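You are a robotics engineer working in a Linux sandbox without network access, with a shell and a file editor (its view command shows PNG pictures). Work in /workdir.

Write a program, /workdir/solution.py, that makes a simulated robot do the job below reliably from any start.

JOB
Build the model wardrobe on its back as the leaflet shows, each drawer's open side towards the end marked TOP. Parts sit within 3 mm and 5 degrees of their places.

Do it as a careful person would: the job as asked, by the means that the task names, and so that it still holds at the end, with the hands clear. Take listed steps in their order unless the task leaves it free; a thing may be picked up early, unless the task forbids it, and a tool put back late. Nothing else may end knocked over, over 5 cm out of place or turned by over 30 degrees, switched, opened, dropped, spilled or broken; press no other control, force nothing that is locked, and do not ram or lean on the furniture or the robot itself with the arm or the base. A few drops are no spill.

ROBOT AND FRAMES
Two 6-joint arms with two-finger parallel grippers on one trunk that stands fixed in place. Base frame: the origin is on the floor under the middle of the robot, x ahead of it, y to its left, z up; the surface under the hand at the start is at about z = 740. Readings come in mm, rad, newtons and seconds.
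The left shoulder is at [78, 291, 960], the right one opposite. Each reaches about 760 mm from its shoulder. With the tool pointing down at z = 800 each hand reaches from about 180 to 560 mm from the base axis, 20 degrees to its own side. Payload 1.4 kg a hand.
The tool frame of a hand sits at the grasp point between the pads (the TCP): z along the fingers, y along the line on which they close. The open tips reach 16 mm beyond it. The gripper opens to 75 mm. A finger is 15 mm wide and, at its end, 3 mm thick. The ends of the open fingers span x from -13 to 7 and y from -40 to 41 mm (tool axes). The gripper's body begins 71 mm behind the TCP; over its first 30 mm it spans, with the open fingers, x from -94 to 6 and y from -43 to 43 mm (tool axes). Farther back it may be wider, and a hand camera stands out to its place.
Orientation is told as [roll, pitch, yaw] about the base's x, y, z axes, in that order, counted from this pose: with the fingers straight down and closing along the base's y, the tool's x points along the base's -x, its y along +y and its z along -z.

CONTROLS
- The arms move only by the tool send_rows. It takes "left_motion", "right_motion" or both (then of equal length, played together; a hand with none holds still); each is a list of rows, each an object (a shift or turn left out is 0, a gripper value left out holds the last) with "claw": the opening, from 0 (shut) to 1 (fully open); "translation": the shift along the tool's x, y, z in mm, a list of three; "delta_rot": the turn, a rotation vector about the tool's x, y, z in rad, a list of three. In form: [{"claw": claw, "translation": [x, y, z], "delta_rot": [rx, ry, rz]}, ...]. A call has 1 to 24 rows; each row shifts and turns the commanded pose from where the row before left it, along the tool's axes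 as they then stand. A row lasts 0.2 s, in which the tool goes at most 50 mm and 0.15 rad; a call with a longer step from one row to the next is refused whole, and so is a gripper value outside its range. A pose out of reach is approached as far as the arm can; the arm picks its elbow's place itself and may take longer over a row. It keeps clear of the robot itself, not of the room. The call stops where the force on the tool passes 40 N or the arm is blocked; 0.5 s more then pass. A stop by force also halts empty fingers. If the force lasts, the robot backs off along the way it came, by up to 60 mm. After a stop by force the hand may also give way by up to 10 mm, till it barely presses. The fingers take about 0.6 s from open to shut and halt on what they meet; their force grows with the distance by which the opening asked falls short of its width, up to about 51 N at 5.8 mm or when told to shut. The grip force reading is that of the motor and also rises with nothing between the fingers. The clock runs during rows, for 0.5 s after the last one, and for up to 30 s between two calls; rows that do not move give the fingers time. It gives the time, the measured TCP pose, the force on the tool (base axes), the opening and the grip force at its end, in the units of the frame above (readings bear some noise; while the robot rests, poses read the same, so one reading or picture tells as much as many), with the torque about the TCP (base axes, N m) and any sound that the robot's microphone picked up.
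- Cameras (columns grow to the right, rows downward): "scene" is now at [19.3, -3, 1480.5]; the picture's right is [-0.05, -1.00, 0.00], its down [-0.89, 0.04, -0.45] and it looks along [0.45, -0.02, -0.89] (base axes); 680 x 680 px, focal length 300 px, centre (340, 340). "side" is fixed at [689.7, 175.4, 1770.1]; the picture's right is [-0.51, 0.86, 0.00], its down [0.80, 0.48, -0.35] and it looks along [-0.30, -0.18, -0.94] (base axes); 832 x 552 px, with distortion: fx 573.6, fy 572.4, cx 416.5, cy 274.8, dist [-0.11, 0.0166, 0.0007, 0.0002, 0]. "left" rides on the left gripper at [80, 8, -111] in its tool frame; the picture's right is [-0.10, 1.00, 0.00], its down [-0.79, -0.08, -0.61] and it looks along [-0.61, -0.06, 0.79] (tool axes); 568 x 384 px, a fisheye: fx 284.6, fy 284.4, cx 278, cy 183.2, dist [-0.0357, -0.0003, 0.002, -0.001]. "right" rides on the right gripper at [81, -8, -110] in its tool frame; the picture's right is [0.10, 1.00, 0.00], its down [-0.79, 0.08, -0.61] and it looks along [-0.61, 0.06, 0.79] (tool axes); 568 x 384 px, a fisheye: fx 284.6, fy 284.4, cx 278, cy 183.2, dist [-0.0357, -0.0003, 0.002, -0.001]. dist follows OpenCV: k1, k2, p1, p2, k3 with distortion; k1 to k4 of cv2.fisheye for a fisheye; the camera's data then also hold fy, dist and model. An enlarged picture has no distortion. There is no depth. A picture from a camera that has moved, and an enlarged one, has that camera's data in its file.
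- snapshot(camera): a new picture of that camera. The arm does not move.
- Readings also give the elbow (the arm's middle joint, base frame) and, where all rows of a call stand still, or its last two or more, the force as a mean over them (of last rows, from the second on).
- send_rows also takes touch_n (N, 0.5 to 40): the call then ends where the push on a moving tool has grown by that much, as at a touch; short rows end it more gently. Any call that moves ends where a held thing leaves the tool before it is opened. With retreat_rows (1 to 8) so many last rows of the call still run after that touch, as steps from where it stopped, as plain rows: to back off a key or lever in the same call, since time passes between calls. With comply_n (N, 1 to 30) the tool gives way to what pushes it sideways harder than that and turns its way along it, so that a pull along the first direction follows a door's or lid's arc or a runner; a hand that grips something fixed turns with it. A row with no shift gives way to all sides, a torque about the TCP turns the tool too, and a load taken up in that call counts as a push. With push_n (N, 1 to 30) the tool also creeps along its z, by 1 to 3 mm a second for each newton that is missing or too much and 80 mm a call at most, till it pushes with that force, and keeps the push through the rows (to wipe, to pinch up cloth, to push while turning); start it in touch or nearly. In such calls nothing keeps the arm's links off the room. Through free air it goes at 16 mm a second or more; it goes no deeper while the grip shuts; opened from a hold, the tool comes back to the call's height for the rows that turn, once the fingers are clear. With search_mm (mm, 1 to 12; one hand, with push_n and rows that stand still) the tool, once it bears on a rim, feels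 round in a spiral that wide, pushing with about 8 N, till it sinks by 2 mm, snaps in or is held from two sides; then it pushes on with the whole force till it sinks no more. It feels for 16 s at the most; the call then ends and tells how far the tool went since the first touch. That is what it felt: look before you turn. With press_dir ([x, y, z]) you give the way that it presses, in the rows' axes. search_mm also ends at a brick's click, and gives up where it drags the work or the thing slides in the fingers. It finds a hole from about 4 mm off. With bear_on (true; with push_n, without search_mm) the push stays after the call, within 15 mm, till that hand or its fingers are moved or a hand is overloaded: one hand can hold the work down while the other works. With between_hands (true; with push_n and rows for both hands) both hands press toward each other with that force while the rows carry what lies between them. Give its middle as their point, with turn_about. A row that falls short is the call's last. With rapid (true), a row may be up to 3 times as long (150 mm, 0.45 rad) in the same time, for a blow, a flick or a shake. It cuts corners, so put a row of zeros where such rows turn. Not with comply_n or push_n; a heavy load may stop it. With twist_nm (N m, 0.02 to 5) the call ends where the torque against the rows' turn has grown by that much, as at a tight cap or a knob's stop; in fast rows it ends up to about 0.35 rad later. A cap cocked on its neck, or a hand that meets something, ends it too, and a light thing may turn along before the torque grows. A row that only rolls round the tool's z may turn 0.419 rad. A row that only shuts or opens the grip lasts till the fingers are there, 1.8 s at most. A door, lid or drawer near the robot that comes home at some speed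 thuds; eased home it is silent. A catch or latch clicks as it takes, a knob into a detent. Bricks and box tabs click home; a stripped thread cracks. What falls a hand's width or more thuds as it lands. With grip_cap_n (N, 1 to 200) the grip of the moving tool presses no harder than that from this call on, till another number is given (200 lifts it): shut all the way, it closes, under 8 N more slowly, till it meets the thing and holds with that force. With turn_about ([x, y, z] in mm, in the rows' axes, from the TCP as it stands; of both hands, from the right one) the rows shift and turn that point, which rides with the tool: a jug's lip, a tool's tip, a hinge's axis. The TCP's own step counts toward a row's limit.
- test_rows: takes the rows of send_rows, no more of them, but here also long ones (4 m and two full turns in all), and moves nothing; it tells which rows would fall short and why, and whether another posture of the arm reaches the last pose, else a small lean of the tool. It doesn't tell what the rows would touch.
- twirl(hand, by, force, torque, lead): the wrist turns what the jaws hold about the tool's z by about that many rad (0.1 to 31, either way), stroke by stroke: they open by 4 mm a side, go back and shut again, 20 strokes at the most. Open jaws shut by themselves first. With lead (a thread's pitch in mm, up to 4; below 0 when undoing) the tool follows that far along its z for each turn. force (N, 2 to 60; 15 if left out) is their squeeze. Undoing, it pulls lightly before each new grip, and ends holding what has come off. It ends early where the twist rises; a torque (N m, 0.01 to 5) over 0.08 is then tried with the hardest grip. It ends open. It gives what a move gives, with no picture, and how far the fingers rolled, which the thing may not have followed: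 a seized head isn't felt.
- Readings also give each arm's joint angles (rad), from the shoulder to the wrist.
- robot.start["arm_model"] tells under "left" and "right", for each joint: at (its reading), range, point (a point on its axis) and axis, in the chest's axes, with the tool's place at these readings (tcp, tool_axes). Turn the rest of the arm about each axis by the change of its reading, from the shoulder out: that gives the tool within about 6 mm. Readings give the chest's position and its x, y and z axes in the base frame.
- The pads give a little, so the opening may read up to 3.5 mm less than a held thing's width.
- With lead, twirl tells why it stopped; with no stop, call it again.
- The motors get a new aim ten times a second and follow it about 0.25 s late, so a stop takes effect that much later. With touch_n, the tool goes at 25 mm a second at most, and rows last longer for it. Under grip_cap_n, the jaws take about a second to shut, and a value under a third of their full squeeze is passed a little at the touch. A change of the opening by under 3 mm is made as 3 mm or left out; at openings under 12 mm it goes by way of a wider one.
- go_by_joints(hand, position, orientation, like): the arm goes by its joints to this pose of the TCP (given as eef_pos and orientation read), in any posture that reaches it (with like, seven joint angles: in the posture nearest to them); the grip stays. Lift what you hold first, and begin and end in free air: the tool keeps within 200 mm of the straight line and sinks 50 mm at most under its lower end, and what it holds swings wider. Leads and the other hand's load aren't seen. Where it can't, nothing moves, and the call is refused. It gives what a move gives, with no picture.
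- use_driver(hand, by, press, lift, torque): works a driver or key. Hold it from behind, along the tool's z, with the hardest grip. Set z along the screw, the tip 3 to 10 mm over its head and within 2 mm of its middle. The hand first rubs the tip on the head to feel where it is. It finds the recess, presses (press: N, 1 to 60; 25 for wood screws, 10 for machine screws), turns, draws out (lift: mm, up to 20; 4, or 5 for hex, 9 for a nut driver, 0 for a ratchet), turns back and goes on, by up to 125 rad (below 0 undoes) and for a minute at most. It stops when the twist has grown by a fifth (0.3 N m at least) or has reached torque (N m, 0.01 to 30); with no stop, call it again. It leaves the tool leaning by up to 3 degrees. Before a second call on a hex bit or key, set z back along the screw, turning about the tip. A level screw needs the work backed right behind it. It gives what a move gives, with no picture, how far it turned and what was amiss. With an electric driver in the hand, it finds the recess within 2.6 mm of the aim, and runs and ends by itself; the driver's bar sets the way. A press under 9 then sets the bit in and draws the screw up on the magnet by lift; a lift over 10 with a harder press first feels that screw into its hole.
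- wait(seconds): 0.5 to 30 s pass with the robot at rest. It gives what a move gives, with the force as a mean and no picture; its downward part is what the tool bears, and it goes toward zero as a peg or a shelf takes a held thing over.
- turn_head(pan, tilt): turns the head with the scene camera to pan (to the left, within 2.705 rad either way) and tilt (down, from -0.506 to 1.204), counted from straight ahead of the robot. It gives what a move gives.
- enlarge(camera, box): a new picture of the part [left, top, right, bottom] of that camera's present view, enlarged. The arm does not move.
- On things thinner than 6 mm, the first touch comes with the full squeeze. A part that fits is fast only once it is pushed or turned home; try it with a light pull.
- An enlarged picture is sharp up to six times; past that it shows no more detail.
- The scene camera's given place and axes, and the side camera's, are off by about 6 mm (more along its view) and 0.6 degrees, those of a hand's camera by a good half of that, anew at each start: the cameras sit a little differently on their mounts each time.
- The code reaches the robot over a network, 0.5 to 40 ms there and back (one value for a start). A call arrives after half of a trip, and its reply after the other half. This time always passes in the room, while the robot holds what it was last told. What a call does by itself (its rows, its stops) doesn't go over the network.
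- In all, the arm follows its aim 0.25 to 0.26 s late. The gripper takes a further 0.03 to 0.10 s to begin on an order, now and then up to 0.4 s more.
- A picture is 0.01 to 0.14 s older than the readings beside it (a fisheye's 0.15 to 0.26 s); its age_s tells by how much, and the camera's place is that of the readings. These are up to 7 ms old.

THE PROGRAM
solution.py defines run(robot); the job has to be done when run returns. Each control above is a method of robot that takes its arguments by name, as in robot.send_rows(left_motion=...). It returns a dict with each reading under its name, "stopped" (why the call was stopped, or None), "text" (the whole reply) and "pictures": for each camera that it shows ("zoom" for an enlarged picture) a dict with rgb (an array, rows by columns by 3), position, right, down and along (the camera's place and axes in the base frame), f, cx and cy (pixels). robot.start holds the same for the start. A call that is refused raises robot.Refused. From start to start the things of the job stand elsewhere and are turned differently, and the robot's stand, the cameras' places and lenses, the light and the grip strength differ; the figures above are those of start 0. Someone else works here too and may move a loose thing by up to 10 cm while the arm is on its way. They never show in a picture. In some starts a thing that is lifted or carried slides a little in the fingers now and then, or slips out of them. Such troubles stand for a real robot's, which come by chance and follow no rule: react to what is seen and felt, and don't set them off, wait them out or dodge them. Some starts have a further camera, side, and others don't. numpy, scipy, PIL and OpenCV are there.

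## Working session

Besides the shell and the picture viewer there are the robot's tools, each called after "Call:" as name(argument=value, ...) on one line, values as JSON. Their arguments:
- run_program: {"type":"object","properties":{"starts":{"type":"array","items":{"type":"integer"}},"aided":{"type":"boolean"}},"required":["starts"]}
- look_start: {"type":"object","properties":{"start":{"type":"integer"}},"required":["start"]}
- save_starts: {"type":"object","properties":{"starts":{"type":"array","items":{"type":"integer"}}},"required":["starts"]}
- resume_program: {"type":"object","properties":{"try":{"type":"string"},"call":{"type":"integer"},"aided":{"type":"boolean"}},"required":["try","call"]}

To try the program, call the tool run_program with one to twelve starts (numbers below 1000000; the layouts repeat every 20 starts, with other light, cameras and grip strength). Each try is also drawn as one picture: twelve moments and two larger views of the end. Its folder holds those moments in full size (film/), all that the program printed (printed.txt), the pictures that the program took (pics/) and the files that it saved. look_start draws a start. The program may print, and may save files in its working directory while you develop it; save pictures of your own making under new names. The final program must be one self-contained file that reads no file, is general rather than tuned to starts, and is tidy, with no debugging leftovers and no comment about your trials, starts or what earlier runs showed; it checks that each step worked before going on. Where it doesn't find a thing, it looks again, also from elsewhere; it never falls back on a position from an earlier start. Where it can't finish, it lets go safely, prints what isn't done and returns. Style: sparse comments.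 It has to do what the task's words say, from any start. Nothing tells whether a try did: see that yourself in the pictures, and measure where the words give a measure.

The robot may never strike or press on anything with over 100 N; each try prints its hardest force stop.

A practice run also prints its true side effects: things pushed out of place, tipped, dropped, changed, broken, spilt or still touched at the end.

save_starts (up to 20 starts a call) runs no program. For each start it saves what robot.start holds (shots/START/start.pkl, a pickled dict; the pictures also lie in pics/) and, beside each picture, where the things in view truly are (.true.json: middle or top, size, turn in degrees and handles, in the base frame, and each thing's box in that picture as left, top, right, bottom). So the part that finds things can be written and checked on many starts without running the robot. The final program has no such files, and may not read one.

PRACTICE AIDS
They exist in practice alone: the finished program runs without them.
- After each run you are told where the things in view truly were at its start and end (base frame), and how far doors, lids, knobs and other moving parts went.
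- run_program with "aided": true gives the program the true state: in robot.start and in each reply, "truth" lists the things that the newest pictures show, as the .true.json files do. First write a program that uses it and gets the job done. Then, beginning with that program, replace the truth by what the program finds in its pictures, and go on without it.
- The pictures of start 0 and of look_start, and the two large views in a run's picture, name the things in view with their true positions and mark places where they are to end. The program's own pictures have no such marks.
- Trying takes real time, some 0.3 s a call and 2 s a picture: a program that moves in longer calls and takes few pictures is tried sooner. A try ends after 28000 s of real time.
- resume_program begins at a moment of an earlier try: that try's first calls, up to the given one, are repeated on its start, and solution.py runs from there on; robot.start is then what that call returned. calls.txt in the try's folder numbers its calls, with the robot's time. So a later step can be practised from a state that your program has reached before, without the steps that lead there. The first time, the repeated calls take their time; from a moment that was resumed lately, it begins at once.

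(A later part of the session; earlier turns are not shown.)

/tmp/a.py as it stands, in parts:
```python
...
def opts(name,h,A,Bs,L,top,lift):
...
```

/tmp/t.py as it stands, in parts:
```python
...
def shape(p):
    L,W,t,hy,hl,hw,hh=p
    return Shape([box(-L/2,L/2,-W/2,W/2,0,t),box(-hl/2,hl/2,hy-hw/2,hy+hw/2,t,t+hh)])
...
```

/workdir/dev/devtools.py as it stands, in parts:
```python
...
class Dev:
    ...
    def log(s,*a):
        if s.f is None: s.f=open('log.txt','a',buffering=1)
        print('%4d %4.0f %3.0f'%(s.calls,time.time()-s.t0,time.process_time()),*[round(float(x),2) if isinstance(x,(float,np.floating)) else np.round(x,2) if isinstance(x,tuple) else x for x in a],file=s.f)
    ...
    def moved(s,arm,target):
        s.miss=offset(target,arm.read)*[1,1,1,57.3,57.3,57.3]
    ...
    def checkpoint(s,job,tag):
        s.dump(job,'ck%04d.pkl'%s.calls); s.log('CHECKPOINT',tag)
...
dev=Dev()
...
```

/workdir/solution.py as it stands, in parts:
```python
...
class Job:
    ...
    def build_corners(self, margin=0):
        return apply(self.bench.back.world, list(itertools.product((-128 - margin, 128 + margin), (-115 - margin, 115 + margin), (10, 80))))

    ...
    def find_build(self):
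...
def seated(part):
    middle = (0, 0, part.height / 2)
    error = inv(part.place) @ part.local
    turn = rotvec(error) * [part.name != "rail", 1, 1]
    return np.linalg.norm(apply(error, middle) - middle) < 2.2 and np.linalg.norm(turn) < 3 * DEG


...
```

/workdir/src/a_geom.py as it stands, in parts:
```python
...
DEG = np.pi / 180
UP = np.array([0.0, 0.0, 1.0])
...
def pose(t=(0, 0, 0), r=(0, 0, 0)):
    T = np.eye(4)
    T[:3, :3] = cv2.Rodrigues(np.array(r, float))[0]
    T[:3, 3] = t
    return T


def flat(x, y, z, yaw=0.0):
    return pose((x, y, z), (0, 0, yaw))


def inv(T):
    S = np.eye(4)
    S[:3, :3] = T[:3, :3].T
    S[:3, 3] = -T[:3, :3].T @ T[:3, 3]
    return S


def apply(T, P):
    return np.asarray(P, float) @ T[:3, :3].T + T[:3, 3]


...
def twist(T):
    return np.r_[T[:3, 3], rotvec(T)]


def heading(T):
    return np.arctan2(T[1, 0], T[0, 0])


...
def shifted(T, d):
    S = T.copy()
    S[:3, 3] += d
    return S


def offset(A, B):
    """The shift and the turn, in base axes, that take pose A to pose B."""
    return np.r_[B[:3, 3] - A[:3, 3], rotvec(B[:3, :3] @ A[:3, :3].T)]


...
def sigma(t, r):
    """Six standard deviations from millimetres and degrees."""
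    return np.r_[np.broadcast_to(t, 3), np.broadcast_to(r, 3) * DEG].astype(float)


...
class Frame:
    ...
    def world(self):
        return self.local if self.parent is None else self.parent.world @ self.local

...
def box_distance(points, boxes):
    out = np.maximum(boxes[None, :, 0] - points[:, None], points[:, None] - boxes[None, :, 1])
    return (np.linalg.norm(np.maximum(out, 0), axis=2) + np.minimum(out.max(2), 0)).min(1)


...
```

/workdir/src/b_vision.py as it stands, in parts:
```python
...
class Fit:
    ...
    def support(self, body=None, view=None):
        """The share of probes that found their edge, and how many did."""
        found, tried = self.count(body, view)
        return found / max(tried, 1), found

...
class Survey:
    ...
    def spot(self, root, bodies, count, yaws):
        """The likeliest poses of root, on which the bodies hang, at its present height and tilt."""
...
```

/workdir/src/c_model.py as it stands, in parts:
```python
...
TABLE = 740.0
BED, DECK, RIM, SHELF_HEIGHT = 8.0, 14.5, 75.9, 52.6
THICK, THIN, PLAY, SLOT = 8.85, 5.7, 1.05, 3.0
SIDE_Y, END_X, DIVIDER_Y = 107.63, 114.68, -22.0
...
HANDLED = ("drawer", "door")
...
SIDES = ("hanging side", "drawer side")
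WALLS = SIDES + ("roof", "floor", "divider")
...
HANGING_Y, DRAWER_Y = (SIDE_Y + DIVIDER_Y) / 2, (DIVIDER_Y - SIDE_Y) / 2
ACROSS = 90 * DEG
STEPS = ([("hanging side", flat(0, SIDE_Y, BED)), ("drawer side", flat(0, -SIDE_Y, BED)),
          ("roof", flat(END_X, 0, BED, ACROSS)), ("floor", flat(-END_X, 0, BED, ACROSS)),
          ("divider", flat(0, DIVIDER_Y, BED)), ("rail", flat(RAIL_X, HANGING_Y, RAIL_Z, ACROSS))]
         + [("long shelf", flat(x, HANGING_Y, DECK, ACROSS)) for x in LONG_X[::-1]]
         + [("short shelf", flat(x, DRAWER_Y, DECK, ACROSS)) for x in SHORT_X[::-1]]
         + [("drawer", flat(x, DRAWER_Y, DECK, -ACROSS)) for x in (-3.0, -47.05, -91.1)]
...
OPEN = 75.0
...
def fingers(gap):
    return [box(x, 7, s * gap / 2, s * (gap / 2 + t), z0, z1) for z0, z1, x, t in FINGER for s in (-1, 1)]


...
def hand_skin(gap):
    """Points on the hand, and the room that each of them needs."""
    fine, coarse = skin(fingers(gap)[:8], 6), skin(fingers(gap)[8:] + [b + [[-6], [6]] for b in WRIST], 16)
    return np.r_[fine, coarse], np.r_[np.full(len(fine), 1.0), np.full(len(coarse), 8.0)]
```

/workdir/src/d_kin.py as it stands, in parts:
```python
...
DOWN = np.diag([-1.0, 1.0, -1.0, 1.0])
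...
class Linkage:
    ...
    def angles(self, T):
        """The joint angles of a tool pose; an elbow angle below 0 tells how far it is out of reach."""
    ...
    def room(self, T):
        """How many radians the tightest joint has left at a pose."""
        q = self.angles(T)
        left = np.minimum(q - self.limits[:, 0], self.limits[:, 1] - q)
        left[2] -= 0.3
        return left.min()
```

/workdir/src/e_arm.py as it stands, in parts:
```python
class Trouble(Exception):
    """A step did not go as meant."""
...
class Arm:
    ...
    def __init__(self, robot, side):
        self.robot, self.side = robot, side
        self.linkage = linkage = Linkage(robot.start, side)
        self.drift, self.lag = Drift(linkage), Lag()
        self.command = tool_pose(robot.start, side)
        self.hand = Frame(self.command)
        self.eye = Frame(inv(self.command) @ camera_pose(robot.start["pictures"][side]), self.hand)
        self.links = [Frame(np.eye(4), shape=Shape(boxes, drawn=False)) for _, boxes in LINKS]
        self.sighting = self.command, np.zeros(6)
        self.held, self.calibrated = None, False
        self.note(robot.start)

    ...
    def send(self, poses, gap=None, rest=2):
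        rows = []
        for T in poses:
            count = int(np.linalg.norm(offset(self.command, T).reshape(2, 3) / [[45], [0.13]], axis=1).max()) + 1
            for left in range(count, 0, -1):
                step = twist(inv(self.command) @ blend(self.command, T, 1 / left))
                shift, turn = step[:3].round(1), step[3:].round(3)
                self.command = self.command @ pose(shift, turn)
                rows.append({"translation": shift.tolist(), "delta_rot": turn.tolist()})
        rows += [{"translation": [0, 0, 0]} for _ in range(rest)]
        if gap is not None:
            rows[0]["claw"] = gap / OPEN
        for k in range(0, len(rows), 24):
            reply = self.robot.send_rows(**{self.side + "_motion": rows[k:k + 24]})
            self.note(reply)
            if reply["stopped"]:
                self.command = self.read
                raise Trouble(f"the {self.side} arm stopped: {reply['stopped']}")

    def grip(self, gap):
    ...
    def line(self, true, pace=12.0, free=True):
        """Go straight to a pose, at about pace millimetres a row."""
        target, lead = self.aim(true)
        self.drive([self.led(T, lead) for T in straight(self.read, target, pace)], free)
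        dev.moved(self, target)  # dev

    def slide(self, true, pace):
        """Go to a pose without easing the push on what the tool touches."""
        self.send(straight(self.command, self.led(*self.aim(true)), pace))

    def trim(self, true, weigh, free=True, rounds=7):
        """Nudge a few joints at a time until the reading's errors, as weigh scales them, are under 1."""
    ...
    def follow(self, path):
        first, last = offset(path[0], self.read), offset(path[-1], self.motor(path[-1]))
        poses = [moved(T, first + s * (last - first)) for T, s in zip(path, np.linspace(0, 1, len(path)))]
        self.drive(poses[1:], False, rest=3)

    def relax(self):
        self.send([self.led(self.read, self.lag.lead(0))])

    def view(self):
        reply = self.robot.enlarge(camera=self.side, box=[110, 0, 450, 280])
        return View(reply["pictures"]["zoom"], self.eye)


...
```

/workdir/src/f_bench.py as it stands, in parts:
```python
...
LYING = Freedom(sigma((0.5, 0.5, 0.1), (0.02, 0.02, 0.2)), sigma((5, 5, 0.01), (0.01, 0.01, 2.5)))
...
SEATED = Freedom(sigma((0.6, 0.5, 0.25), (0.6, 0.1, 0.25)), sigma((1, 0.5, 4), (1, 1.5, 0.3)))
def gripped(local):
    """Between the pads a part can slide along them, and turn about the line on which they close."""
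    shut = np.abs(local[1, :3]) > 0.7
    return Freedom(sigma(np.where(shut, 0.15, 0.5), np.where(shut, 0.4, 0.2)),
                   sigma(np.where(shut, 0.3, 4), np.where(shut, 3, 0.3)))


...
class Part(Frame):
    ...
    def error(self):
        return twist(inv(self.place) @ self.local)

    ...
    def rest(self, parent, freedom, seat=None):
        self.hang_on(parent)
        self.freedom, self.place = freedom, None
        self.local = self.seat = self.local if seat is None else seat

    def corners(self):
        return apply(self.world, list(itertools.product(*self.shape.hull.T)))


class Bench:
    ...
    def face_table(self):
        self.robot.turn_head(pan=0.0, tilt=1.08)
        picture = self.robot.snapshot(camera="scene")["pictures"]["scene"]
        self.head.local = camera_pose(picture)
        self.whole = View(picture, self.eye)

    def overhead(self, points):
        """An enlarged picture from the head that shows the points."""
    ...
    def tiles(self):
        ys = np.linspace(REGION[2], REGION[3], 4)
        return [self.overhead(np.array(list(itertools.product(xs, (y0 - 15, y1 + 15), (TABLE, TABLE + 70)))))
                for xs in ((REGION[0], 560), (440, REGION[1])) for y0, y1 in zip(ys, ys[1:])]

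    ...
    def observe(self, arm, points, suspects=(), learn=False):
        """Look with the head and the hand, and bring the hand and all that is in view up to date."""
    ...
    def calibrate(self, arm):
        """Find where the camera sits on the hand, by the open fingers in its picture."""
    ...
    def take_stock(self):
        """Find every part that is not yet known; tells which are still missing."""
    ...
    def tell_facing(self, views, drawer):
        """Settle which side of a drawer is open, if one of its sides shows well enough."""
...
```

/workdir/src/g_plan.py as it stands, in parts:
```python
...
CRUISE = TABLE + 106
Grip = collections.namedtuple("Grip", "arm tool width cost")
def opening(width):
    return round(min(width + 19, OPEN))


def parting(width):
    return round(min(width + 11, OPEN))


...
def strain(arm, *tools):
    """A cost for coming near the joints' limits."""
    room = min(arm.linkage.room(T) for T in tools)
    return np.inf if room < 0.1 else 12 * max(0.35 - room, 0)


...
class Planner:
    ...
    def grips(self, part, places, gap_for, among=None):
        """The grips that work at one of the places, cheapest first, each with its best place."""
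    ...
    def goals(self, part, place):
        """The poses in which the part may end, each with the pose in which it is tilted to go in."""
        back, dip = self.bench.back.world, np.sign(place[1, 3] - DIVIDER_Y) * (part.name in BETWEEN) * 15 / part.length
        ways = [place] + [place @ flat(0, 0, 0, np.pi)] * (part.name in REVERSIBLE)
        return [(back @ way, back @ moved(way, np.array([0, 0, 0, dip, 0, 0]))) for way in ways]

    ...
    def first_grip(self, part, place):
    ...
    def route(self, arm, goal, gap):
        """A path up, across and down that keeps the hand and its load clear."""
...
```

View /tmp/a.jpg

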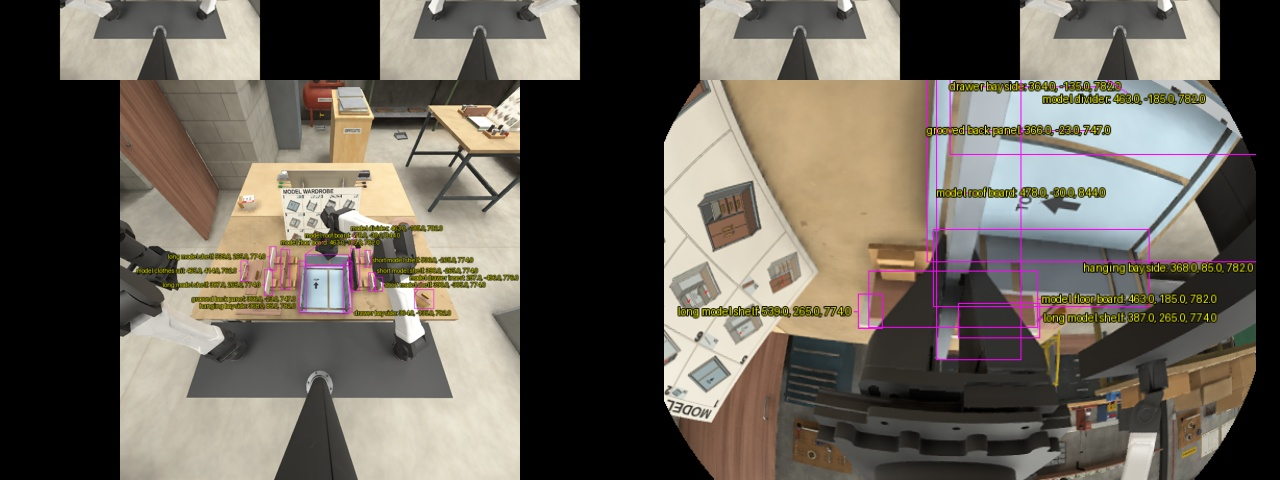

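```bash
cd /workdir; cp src/h_job.py /tmp/h_job_old.py; cat > src/h_job.py <<'E'


# ---------------------------------------------------------------- handling parts

ANY = np.inf


class Handler:
    """Moves the arms about, one at a time, and picks parts up and sets them down."""

    def __init__(self, bench):
        self.bench, self.planner, self.active = bench, Planner(bench), None

    def park(self, arm):
        y = 520 if arm.side == "left" else -560
        arm.follow(self.planner.route(arm, flat(250, y, 1000) @ DOWN))
        self.active = None

    def travel(self, arm, goal, gap=None):
        if self.active not in (None, arm):
            self.park(self.active)
        self.active = arm
        if gap is not None and abs(gap - arm.gap) > 2:
            arm.grip(gap)
        arm.follow(self.planner.route(arm, goal))

    def step_back(self):
        """Take the working arm out of the head's view of the build."""
        if arm := self.active:
            y = 330 if arm.side == "left" else -370
            swing = np.arctan2(y - arm.linkage.base[1], 320 - arm.linkage.base[0])
            roll = np.clip(arm.linkage.angles(arm.hand.local)[5], -1.2, 1.2)
            self.travel(arm, flat(320, y, 930, swing + roll) @ DOWN)

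    def rise(self, arm, pace=8.0):
        """Go straight up until the hand and its load are above the build's height."""
        lowest = apply(arm.hand.local, hand_skin(round(arm.gap))[0])[:, 2].min()
        if arm.held:
            lowest = min(lowest, arm.held.corners()[:, 2].min())
        if lowest < CRUISE - 8:
            arm.line(within_reach(arm, shifted(arm.hand.local, UP * (CRUISE - 5 - lowest))), pace)

    def look_at_build(self, arm, suspects=(), learn=False):
        return self.bench.observe(arm, self.bench.build_corners(), suspects, learn)

    def look_at(self, arm, part, suspects=(), learn=False):
        return self.bench.observe(arm, part.corners(), suspects, learn)

    def warm_up(self, arm):
        """Calibrate the hand and its camera over the back panel."""
        x, y = self.bench.back.world[:2, 3]
        side = 1 if arm.side == "left" else -1
        for dy, z, yaw in ((60, 170, 0), (30, 130, -50), (90, 140, 25)):
            if len(arm.drift.marks) < 3 or not arm.calibrated:
                self.travel(arm, within_reach(arm, flat(min(x, 390), y + side * dy, TABLE + z, side * yaw * DEG) @ DOWN), OPEN)
                if not arm.calibrated:
                    self.bench.calibrate(arm)
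                self.look_at_build(arm, learn=True)
        arm.warm = True

    def draw_near(self):
        """Hook a groove with the shut fingers and pull the back panel within easy reach."""
        bench, back = self.bench, self.bench.back
        racks = [p.world[1, 3] for p in bench.parts if p.name.endswith("rack")]
        goal = np.array([348.0, np.mean(racks), TABLE])
        for _ in range(4):
            pull = goal - back.world[:3, 3]
            dev.log("pull", pull, heading(back.world) / DEG)  # dev
            if pull[0] > -14:
                return
            hooks = [back.world @ flat(0, 0, 0, k * ACROSS) @ flat(-(SIDE_Y if k % 2 else END_X), 0, BED + 17.5) for k in range(4)]
            arm = self.active or bench.arms[0]
            hook = inv(back.world) @ min(hooks, key=lambda T: T[0, 3])
            hook = hook @ flat(0, 0, 0, -ACROSS if arm.side == "left" else ACROSS) @ DOWN
            self.travel(arm, shifted(back.world @ hook, UP * 40), 0)
            for height in (12, 10, 0):
                self.look_at_build(arm, learn=True)
                arm.line(shifted(back.world @ hook, UP * height), 6, free=height > 0)
                if height:
                    arm.trim(shifted(back.world @ hook, UP * height), np.diag(1 / sigma(1, 1.5)))
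            start, kept = arm.hand.local, back.local
            arm.line(shifted(back.world @ hook, pull * (1 + 10 / np.linalg.norm(pull))), 5, free=False)
            dev.log("pulled", arm.force, offset(start, arm.hand.local), offset(arm.read, arm.command))  # dev
            back.local = shifted(kept, (arm.hand.local[:3, 3] - start[:3, 3]) * [1, 1, 0])
            arm.relax()
            arm.line(shifted(arm.hand.local, UP * 45))
            if not bench.find_build():
                raise Trouble("the back panel didn't follow the hand")

    def pick(self, part, grip):
        arm, planned = grip.arm, part.world
        if not arm.warm:
            self.warm_up(arm)
        above = part.corners()[:, 2].max() - (part.world @ grip.tool)[2, 3] + 24
        self.travel(arm, within_reach(arm, shifted(part.world @ grip.tool, UP * (above + 27))), opening(grip.width))
        for k, height in enumerate((above, 0, 0, 0, 0)):
            fit = self.look_at(arm, part, [part] * (k == 0), learn=k == 0)
            miss = offset(arm.hand.local, part.world @ grip.tool)
            dev.log("pick", part.name, height, fit.support(part), miss * [1, 1, 1, 57, 57, 57])  # dev
            if fit.support(part)[0] < 0.5 or np.linalg.norm(offset(planned, part.world)[:3]) > 20:
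                raise Trouble(f"the {part.name} is not where it was")
            if np.abs(miss / sigma(1.6, 1)).max() < 1 or k == 4:
                break
            where = shifted(part.world @ grip.tool, UP * height)
            if k < 2:
                arm.line(where, 8)
            arm.trim(where, np.diag(1 / sigma((1, 1, 1.3) if k else 2.5, 0.8)))
        arm.relax()
        arm.grip(0)
        dev.log("gripped", arm.gap)  # dev
        if not grip.width - 4.5 < arm.gap < grip.width + 2:
            raise Trouble(f"the fingers missed the {part.name}")
        held = centred(inv(arm.hand.local) @ part.world, grip.tool)
        part.rest(arm.hand, gripped(held), held)
        arm.held, arm.held_width = part, grip.width
        arm.line(shifted(arm.hand.local, UP * 20), 5, free=False)
        self.rise(arm, 12)
        fit = self.look_at(arm, part, [part], learn=True)
        dev.log("lifted", fit.support(part), twist(part.local @ grip.tool) * [1, 1, 1, 57, 57, 57])  # dev
        if fit.support(part)[0] < 0.5:
            raise Trouble(f"the {part.name} is not seen in the hand")

    def let_go(self, arm):
        arm.relax()
        arm.held.rest(None, SEATED)
        arm.held = None
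        arm.grip(parting(arm.held_width))

    def set_down(self, arm, spot):
        part = arm.held
        self.travel(arm, within_reach(arm, shifted(spot, UP * 25) @ inv(part.local)))
        self.look_at(arm, part, [part], learn=True)
        for height in (4, -1.5, -2.5, -3.5, -4.5):
            where = shifted(spot, UP * height) @ inv(part.local)
            arm.line(where, 4, free=height > 0)
            if height > 0:
                arm.trim(where, np.diag(1 / sigma((4, 4, 1.5), (0.5, 0.5, 3))))
            self.look_at(arm, part)
            miss = twist(inv(spot) @ part.world)
            dev.log("set down", height, miss * [1, 1, 1, 57, 57, 57])  # dev
            if miss[2] < 0.9 and np.abs(miss[3:5]).max() < 1.5 * DEG:
                break
        self.let_go(arm)
        part.rest(None, LYING, flat(*part.local[:2, 3], spot[2, 3], heading(part.local)))
        self.rise(arm)

    def check_facing(self, arm):
        """Show a broad side of the drawer in the hand to the head, to see which side is open."""
        bench, part = self.bench, arm.held
        for x, skew in ((330, 0), (380, 25), (380, -25)):
            shows = [flat(x, -130, CRUISE, (turn + skew) * DEG) @ inv(part.local) for turn in (90, -90)]
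            self.travel(arm, within_reach(arm, max(shows, key=arm.linkage.room)))
            fit = self.look_at_build(arm, [part], learn=True)
            if bench.tell_facing([bench.overhead(part.corners())], part):
                part.seat = part.local
                part.facing_seen = True
                return
        raise Trouble("the drawer's open side doesn't show")


def centred(held, tool):
    """A part's pose in the hand once the shut fingers have squared it up between them."""
    miss = twist(held @ tool) * [1, 0, 1, 0, 1, 0]
    return pose(miss[:3], miss[3:]) @ inv(tool)


# ---------------------------------------------------------------- putting a part in

class Insertion:
    """A held part on its way into its opening, one end first.

    Lengths count from that end of the opening toward the other, and heights from the opening's edge.
    A goal is the inset of the first end and the heights of both.
    """

    def __init__(self, handler, arm, place, end):
        self.handler, self.arm, self.back = handler, arm, handler.bench.back
        self.part = part = arm.held
        self.place, self.length = place, part.length
        self.corner = flat(end * part.length / 2, 0, 0, np.pi * (end > 0))
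        self.depth = (DECK if part.name in SIDES else RIM) - place[2, 3]
        self.mouth = shifted(place, UP * self.depth) @ self.corner
        self.walls = [self.wall_at(x) for x in (0, part.length)]
        self.firm = self.walls[0] is None or self.walls[0].name not in SIDES
        self.aside = 0.0

    def wall_at(self, x):
        for wall in self.handler.bench.parts:
            if wall.place is not None and wall.name in WALLS and self.part.name not in SIDES:
                if box_distance(apply(inv(wall.place) @ self.mouth, [(x, 0, -1)]), wall.shape.hull[None]) < 1.5:
                    return wall

    def strays(self):
        """How far each end of the opening lies from its drawn place."""
        out = np.zeros((2, 3))
        for k, wall in enumerate(self.walls):
            if wall:
                point = (k * self.length, 0, 0)
                out[k] = apply(inv(self.mouth) @ wall.local @ inv(wall.place) @ self.mouth, point) - point
        return out * [1, self.part.name not in HANDLED, 0]

    def tips(self):
        return apply(self.part.world @ self.corner, [(0, 0, 0), (self.length, 0, 0)])

    def ends(self):
        """Where the two lower ends of the part are, each from its end of the opening."""
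        return apply(inv(self.back.world @ self.mouth), self.tips()) - [(0, 0, 0), (self.length, 0, 0)] - self.strays()

    def inset(self):
        return self.ends()[0, 0] + self.strays()[0, 0]

    def tool(self, inset, first, second, sway=0.0):
        a, b = self.strays()[:, 1] + self.aside + sway
        turn = pose(r=(0, 0, (b - a) / self.length)) @ pose(r=(0, np.arcsin((first - second) / self.length), 0))
        return self.back.world @ self.mouth @ pose((inset, a, first)) @ turn @ inv(self.part.local @ self.corner)

    def awkwardness(self):
        tool = self.tool(5, 20, 33)
        return 100 * (not self.firm) + min(strain(self.arm, tool), 50) + np.arccos(-tool[2, 2])

    def weights(self, along, sideways, height=1.8):
        """Scales for the tool's errors, from tolerances at the part's two ends."""
        axes, levers = (self.back.world @ self.mouth)[:3, :3].T, self.tips() - self.arm.hand.local[:3, 3]
        rows = [(0, 0, along), (0, 1, sideways[0]), (1, 1, sideways[1]), (0, 2, height), (1, 2, height)]
        return np.array([np.r_[axes[a], np.cross(levers[k], axes[a])] / within for k, a, within in rows]
                        + [np.r_[0, 0, 0, axes[0]] / (0.8 * DEG)])

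    def look(self, *what):
        self.handler.look_at_build(self.arm)
        dev.log(*what, self.ends().ravel(), self.strays()[:, :2].ravel(), self.arm.force)  # dev
        return self.ends()

    def check_walls(self):
        for wall in self.walls:
            if wall and wall.name in SIDES and abs(wall.error()[3]) > 5 * DEG:
                raise Trouble(f"the {wall.name} leans")

    def line_up(self, goal, sideways, touching=False):
        """Bring the part to a goal, with its ends in line within these tolerances."""
        for attempt in range(4):
            where = self.tool(*goal)
            if not attempt:
                self.arm.line(where, 3, free=not touching)
            self.arm.trim(where, self.weights(ANY if touching else 1.3, sideways), free=not touching)
            ends = self.look("line up", goal)
            if ((np.abs(ends[:, 1] - self.aside) < np.multiply(sideways, 1.3) + 0.1 * attempt).all()
                    and (touching or abs(self.inset() - goal[0]) < 2) and np.abs(ends[:, 2] - goal[1:]).max() < 3):
                break
        self.check_walls()

    def work_in(self, goal, watch, passed):
        """Press toward a goal, feeling from side to side with the watched ends, until the part has passed."""
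        sway = np.zeros(2)
        for attempt in range(4):
            where = self.tool(*goal, sway)
            self.arm.slide(where, 0.5) if attempt else self.arm.line(where, 2, free=False)
            ends = self.look("work in", goal, sway)
            if passed(ends):
                return True
            off = ends[watch, 1] - self.aside
            sway[watch] = -np.sign(off + 0.25 * np.sign(sway[watch])) * (1.8 + 0.9 * attempt)
        return False

    def gate(self, before, beyond, watch, passed, within=0.4):
        """Take the watched ends past an edge; while the second end is watched, the first is in touch."""
        touching = 1 in watch
        sideways = [within if k in watch else ANY if touching else 1.5 for k in (0, 1)]
        for _ in range(4):
            self.line_up(before, sideways, touching)
            if passed(self.ends()) or self.work_in(beyond, watch, passed):
                return
        raise Trouble(f"the {self.part.name} doesn't go in")

    def lower(self, inset, height):
        self.arm.line(self.tool(inset, height, height), 4, free=False)
        return self.look("down", height)

    def bottom_out(self, inset):
        self.lower(inset, -self.depth / 2)
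        ends = self.lower(inset, 0.5 - self.depth)
        for attempt in range(4):
            if ends[:, 2].max() < 2.5 - self.depth:
                break
            sway = -np.sign(ends[:, 1]) * 1.5 * attempt
            self.arm.slide(self.tool(inset, *[-self.depth - 1 - attempt] * 2, sway), 1)
            ends = self.look("bottom", sway)
        if ends[:, 2].max() > 5 - self.depth:
            raise Trouble(f"the {self.part.name} sticks")

    def into_groove(self):
        self.gate((5, 3, 10), (5, -4.5, 6), [0], lambda e: e[0, 2] < -1.5)
        self.gate((-2, -3, 4), (-2.5, -7, -7), [1], lambda e: e[:, 2].max() < -3.5)

    def into_slots(self):
        first, second = (-1.0, -2.0) if self.firm else (0.5, -0.7)
        self.line_up((7, 6, 21), (2, 2))
        self.gate((6, -6, 9), (first, -6, 9), [0], lambda e: e[0, 0] < 2.1 and e[0, 2] < -1.5)
        self.gate((second, -6, 5), (second, -8, -5), [1], lambda e: e[:, 2].max() < -1.5)
        if self.firm:
            return self.bottom_out(-1.5)
        # Low down, a push on a side would lever it over: the board slides the last of the way by itself.
        for height in (-28, -44):
            self.lower(0, height)
            for _ in range(3):
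                if abs(self.inset()) > 0.8:
                    self.arm.trim(self.tool(0, height, height), self.weights(0.5, (1.5, 1.5), 3), free=False)
                    self.look("centre")
            self.check_walls()
        self.arm.slide(self.tool(0, -54, -54), 3)
        if self.look("down", -54)[:, 2].max() > -45:
            raise Trouble(f"the {self.part.name} sticks")

    def into_bay(self):
        self.gate((5, 4, 15), (5, -5, 6), [0], lambda e: e[0, 2] < -1.5, 0.8)
        self.gate((-2, -5, 5), (-2, -6, -4), [1], lambda e: e[:, 2].max() < -1.5, 0.8)
        self.gate((-1.5, -5, -3), (-1.5, -18, -15), [0, 1], lambda e: e[:, 2].max() < -11, 0.5)
        self.bottom_out(-1.5)

    def onto_shelves(self):
        """Lay a door down a little off its place, on its neighbour if it has one, and slide it home."""
        outward, first = np.sign(self.mouth[1, 1]), self.mouth[1, 3] < HANGING_Y
        self.aside, rests = (3.5 * outward, -self.depth) if first else (-3.0 * outward, 3.8 - self.depth)
        self.gate((6, 4, 16), (6, rests + 1, 7), [0], lambda e: e[0, 2] < -2, 1.0)
        self.gate((-2, rests + 1, 4), (-2, rests - 1, rests - 2), [1], lambda e: e[:, 2].max() < -2.5, 1.0)
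        self.aside = 0.0
        for attempt in range(6):
            reach = -(1.5 + attempt) if first else 0.5 + 0.6 * attempt
            self.arm.slide(self.tool(-0.5, -0.5 - self.depth, -0.5 - self.depth, reach * outward), 0.8)
            ends = self.look("door", reach)
            if (ends[:, 1] * outward).max() < 0.2 if first else (ends[:, 1] * outward).min() > -0.6:
                break

    def carry_out(self):
        handler, arm, part = self.handler, self.arm, self.part
        handler.travel(arm, within_reach(arm, self.tool(6, 22, 35)))
        handler.look_at_build(arm, [part], learn=True)
        dev.log("hover", self.ends().ravel())  # dev
        ways = {"drawer": self.into_bay, "door": self.onto_shelves} | dict.fromkeys(SIDES, self.into_groove)
        ways.get(part.name, self.into_slots)()
        handler.let_go(arm)
        part.settle_in(self.back, self.place)
        self.settle()
        handler.rise(arm)

    def settle(self):
        """See the part seated; rock a wall between the parted fingers until it has dropped into its groove."""
        arm, part = self.arm, self.part
        middle = arm.hand.local
        for attempt in range(4):
            fit = self.handler.look_at_build(arm, [part])
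            dev.log("settle", part.name, fit.support(part), part.error() * [1, 1, 1, 57, 57, 57])  # dev
            if part.seated() or part.name in SIDES or part.name not in WALLS:
                return
            middle = moved(middle, np.r_[middle[:3, 1] * apply(inv(middle), part.corners())[:, 1].mean(), 0, 0, 0])
            reach = (arm.gap - arm.held_width) / 2 + 2.5 + attempt
            for aside in (reach, -reach, 0):
                arm.line(middle @ pose((0, aside, 0)), 1.5, free=False)


# ---------------------------------------------------------------- the job

class Job(Handler):
    def __init__(self, bench):
        super().__init__(bench)
        self.target, self.upset, self.ready = None, False, False
        self.setbacks = collections.Counter()

    def open_steps(self):
        done = {p.step for p in self.bench.parts if p.place is not None}
        return [k for k in range(len(STEPS)) if k not in done]

    def prepare(self):
        bench = self.bench
        for arm in bench.arms:
            self.park(arm)
        bench.face_table()
        for name in ("left rack", "right rack", "back"):
            self.seek(name)
        self.warm_up(bench.arms[0])
        self.draw_near()
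        self.ready = True

    def lookouts(self):
        """Sets of pictures of the table: the head's first, then each hand's from several places."""
        if self.active:
            self.park(self.active)
        yield self.bench.tiles()
        for arm, side in zip(self.bench.arms, (1, -1)):
            for x, y in ((300, 330), (470, 200), (380, 480), (380, 30)):
                if not arm.held:
                    self.travel(arm, within_reach(arm, flat(x, side * y, TABLE + 230) @ DOWN), OPEN)
                    yield [arm.view(wide=True)]

    def seek(self, name):
        """Look for a kind of thing until one that is not yet built in is known."""
        lookouts = self.lookouts()
        while not any(p.name == name and p.place is None for p in self.bench.parts):
            views = next(lookouts, None)
            if views is None:
                raise Trouble(f"no {name} is to be seen")
            self.bench.take_stock(views)

    def fetch(self, step):
        name, place = STEPS[step]
        self.seek(name)
        free = [p for p in self.bench.parts if p.name == name and p.place is None]
        plans = [(p, self.planner.first_grip(p, place)) for p in [p for p in free if p.step == step] or free]
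        self.target = free[0]
        if not any(grip for _, grip in plans):
            raise Trouble(f"no hand can take the {name} where it is")
        self.target, grip = min((plan for plan in plans if plan[1]), key=lambda plan: plan[1].cost)
        dev.log("PLAN", name, grip.arm.side, grip.cost, grip.tool[:3, 3], grip.tool[:3, 2], grip.tool[:3, 1])  # dev
        self.target.step = step
        self.pick(self.target, grip)
        return grip.arm

    def advance(self):
        """Put the next part in, or stand it where a better grip on it is to be had."""
        bench, planner = self.bench, self.planner
        arm = next((a for a in bench.arms if a.held), None) or self.fetch(self.open_steps()[0])
        part, place = arm.held, STEPS[arm.held.step][1]
        if part.name == "drawer" and not part.facing_seen:
            self.check_facing(arm)
        grip = Grip(arm, inv(part.local), arm.held_width, 0.0)
        if fitting := planner.grips(part, planner.goals(part, place), parting, [grip]):
            place = inv(bench.back.world) @ fitting[0][1]
            min((Insertion(self, arm, place, end) for end in (-1, 1)), key=Insertion.awkwardness).carry_out()
            self.inspect()
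        else:
            self.set_down(arm, planner.resting_spot(part, place, grip))

    def inspect(self):
        """Check all that is built; stand leaning sides up, and mark what is out of its place as still to do."""
        bench = self.bench
        for _ in range(4):
            self.step_back()
            placed = bench.check_build()
            leaning = [p for p in placed if p.name in SIDES and abs(p.error()[3]) > 2 * DEG]
            if not leaning:
                break
            self.straighten(max(leaning, key=lambda p: abs(p.error()[3])))
        for part in placed:
            if not part.seated():
                dev.log("UNSEATED", part.name, part.error() * [1, 1, 1, 57, 57, 57])  # dev
                part.rest(bench.back, SEATED)
                self.setbacks[part.step] += 1

    def straighten(self, side):
        """Push a leaning side upright with the shut fingers."""
        way = np.sign(side.error()[3])

        def beside(hold, angle, gap, height):
            top = apply(leaning(angle), (0, 0, side.height))[1]
            return self.bench.back.world @ side.place @ pose((0, top - way * (THICK / 2 + 4.5 + gap), side.height + height)) @ hold

        holds = [pose((x, 0, 0), (0, 0, turn)) @ pose(r=(0, lean * DEG, 0)) @ DOWN @ pose((0, 0, -16))
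                 for x in (-30, 0, 30) for turn in (0, np.pi) for lean in (-15, 0, 15)]
        arm, hold = max(itertools.product([a for a in self.bench.arms if not a.held], holds),
                        key=lambda o: o[0].linkage.room(beside(o[1], 0, 0, 25)))
        if not arm.warm:
            self.warm_up(arm)
        self.travel(arm, beside(hold, side.error()[3], 5, 25), 0)
        for height in (7, -8):
            self.look_at_build(arm, [side], learn=height > 0)
            arm.line(beside(hold, side.error()[3], 5, height), 5)
            arm.trim(beside(hold, side.error()[3], 5, height), np.diag(1 / sigma(2, 2)))
        for angle in (1, 0, -1):
            arm.line(beside(hold, angle * way * DEG, 0, -8), 2, free=False)
            self.look_at_build(arm, [side])
            dev.log("straighten", side.error() * [1, 1, 1, 57, 57, 57], arm.force)  # dev
            if side.error()[3] * way < 1.2 * DEG:
                break
        arm.line(beside(hold, 0, 4, -8), 4)
        self.rise(arm)

    def free_hand(self, arm):
        """After trouble: find out what the hand holds, and take it up and out of the work."""
        arm.relax()
        if arm.held:
            part, arm.held = arm.held, None
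            arm.grip(0)
            if arm.gap > max(arm.held_width - 4.5, 1.0):
                arm.held = part
            else:
                part.rest(None, SEATED)
                self.bench.lose(part)
        elif 1.5 < arm.gap < OPEN and arm.shut:
            arm.grip(min(arm.gap + 10, OPEN))
        self.rise(arm, 5)

    def recover(self):
        bench = self.bench
        for arm in bench.arms:
            self.free_hand(arm)
        if self.active:
            self.park(self.active)
        if bench.back and not bench.find_build():
            raise Trouble("the back panel is not to be seen")
        if self.target in bench.parts and self.target.place is None and not any(a.held for a in bench.arms):
            bench.confirm(self.target)
        if bench.lost:
            bench.take_stock(bench.tiles())
        if self.ready:
            self.inspect()
            if len(self.open_steps()) == len(STEPS) and not any(a.held for a in bench.arms):
                self.draw_near()
        self.upset = False

    def build(self):
        while steps := self.open_steps() or self.upset * [len(STEPS)]:
            if self.setbacks[steps[0]] > 6 or len(STEPS) - len(steps) >= dev.opts.get("upto", 99):
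                return
            dev.checkpoint(self, (steps[0], self.upset))  # dev
            try:
                self.recover() if self.upset else self.advance() if self.ready else self.prepare()
                self.setbacks[steps[0]] += 0.2
            except Trouble as trouble:
                dev.log("TROUBLE", trouble)  # dev
                print(f"Setback: {trouble}.")
                self.setbacks[steps[0]] += 1
                self.upset = True

    def finish(self):
        """Leave both hands empty and clear of the work, and say what is not done."""
        for arm in self.bench.arms:
            try:
                self.free_hand(arm)
                if part := arm.held:
                    self.set_down(arm, self.planner.resting_spot(part, None, Grip(arm, inv(part.local), arm.held_width, 0.0)))
                self.park(arm)
            except Trouble as trouble:
                print(f"The {arm.side} hand is not clear: {trouble}.")
        undone = [STEPS[k][0] for k in self.open_steps()]
        print("Not done: " + ", ".join(undone) + "." if undone else "The wardrobe is built.")


def run(robot):
    job = Job(Bench(robot))
    job.build()
    job.finish()
E
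python3 - <<'E'
p='/workdir/src/e_arm.py'; s=open(p).read()
s=s.replace("self.held, self.calibrated = None, False","self.held, self.held_width, self.shut = None, 0.0, False\n        self.calibrated = self.warm = False")
s=s.replace('''            rows[0]["claw"] = gap / OPEN
''','''            rows[0]["claw"], self.shut = gap / OPEN, gap == 0
''')
s=s.replace('''                raise Trouble(f"the {self.side} arm stopped: {reply['stopped']}")
''','''                raise Trouble(f"the {self.side} arm {reply['stopped']}")
            if self.held and self.gap < max(self.held_width - 4.5, 1.0):
                self.command = self.read if k + 24 < len(rows) else self.command
                raise Trouble(f"the {self.held.name} slipped from the fingers")
''')
open(p,'w').write(s)
E
```

```text
(no output)
```

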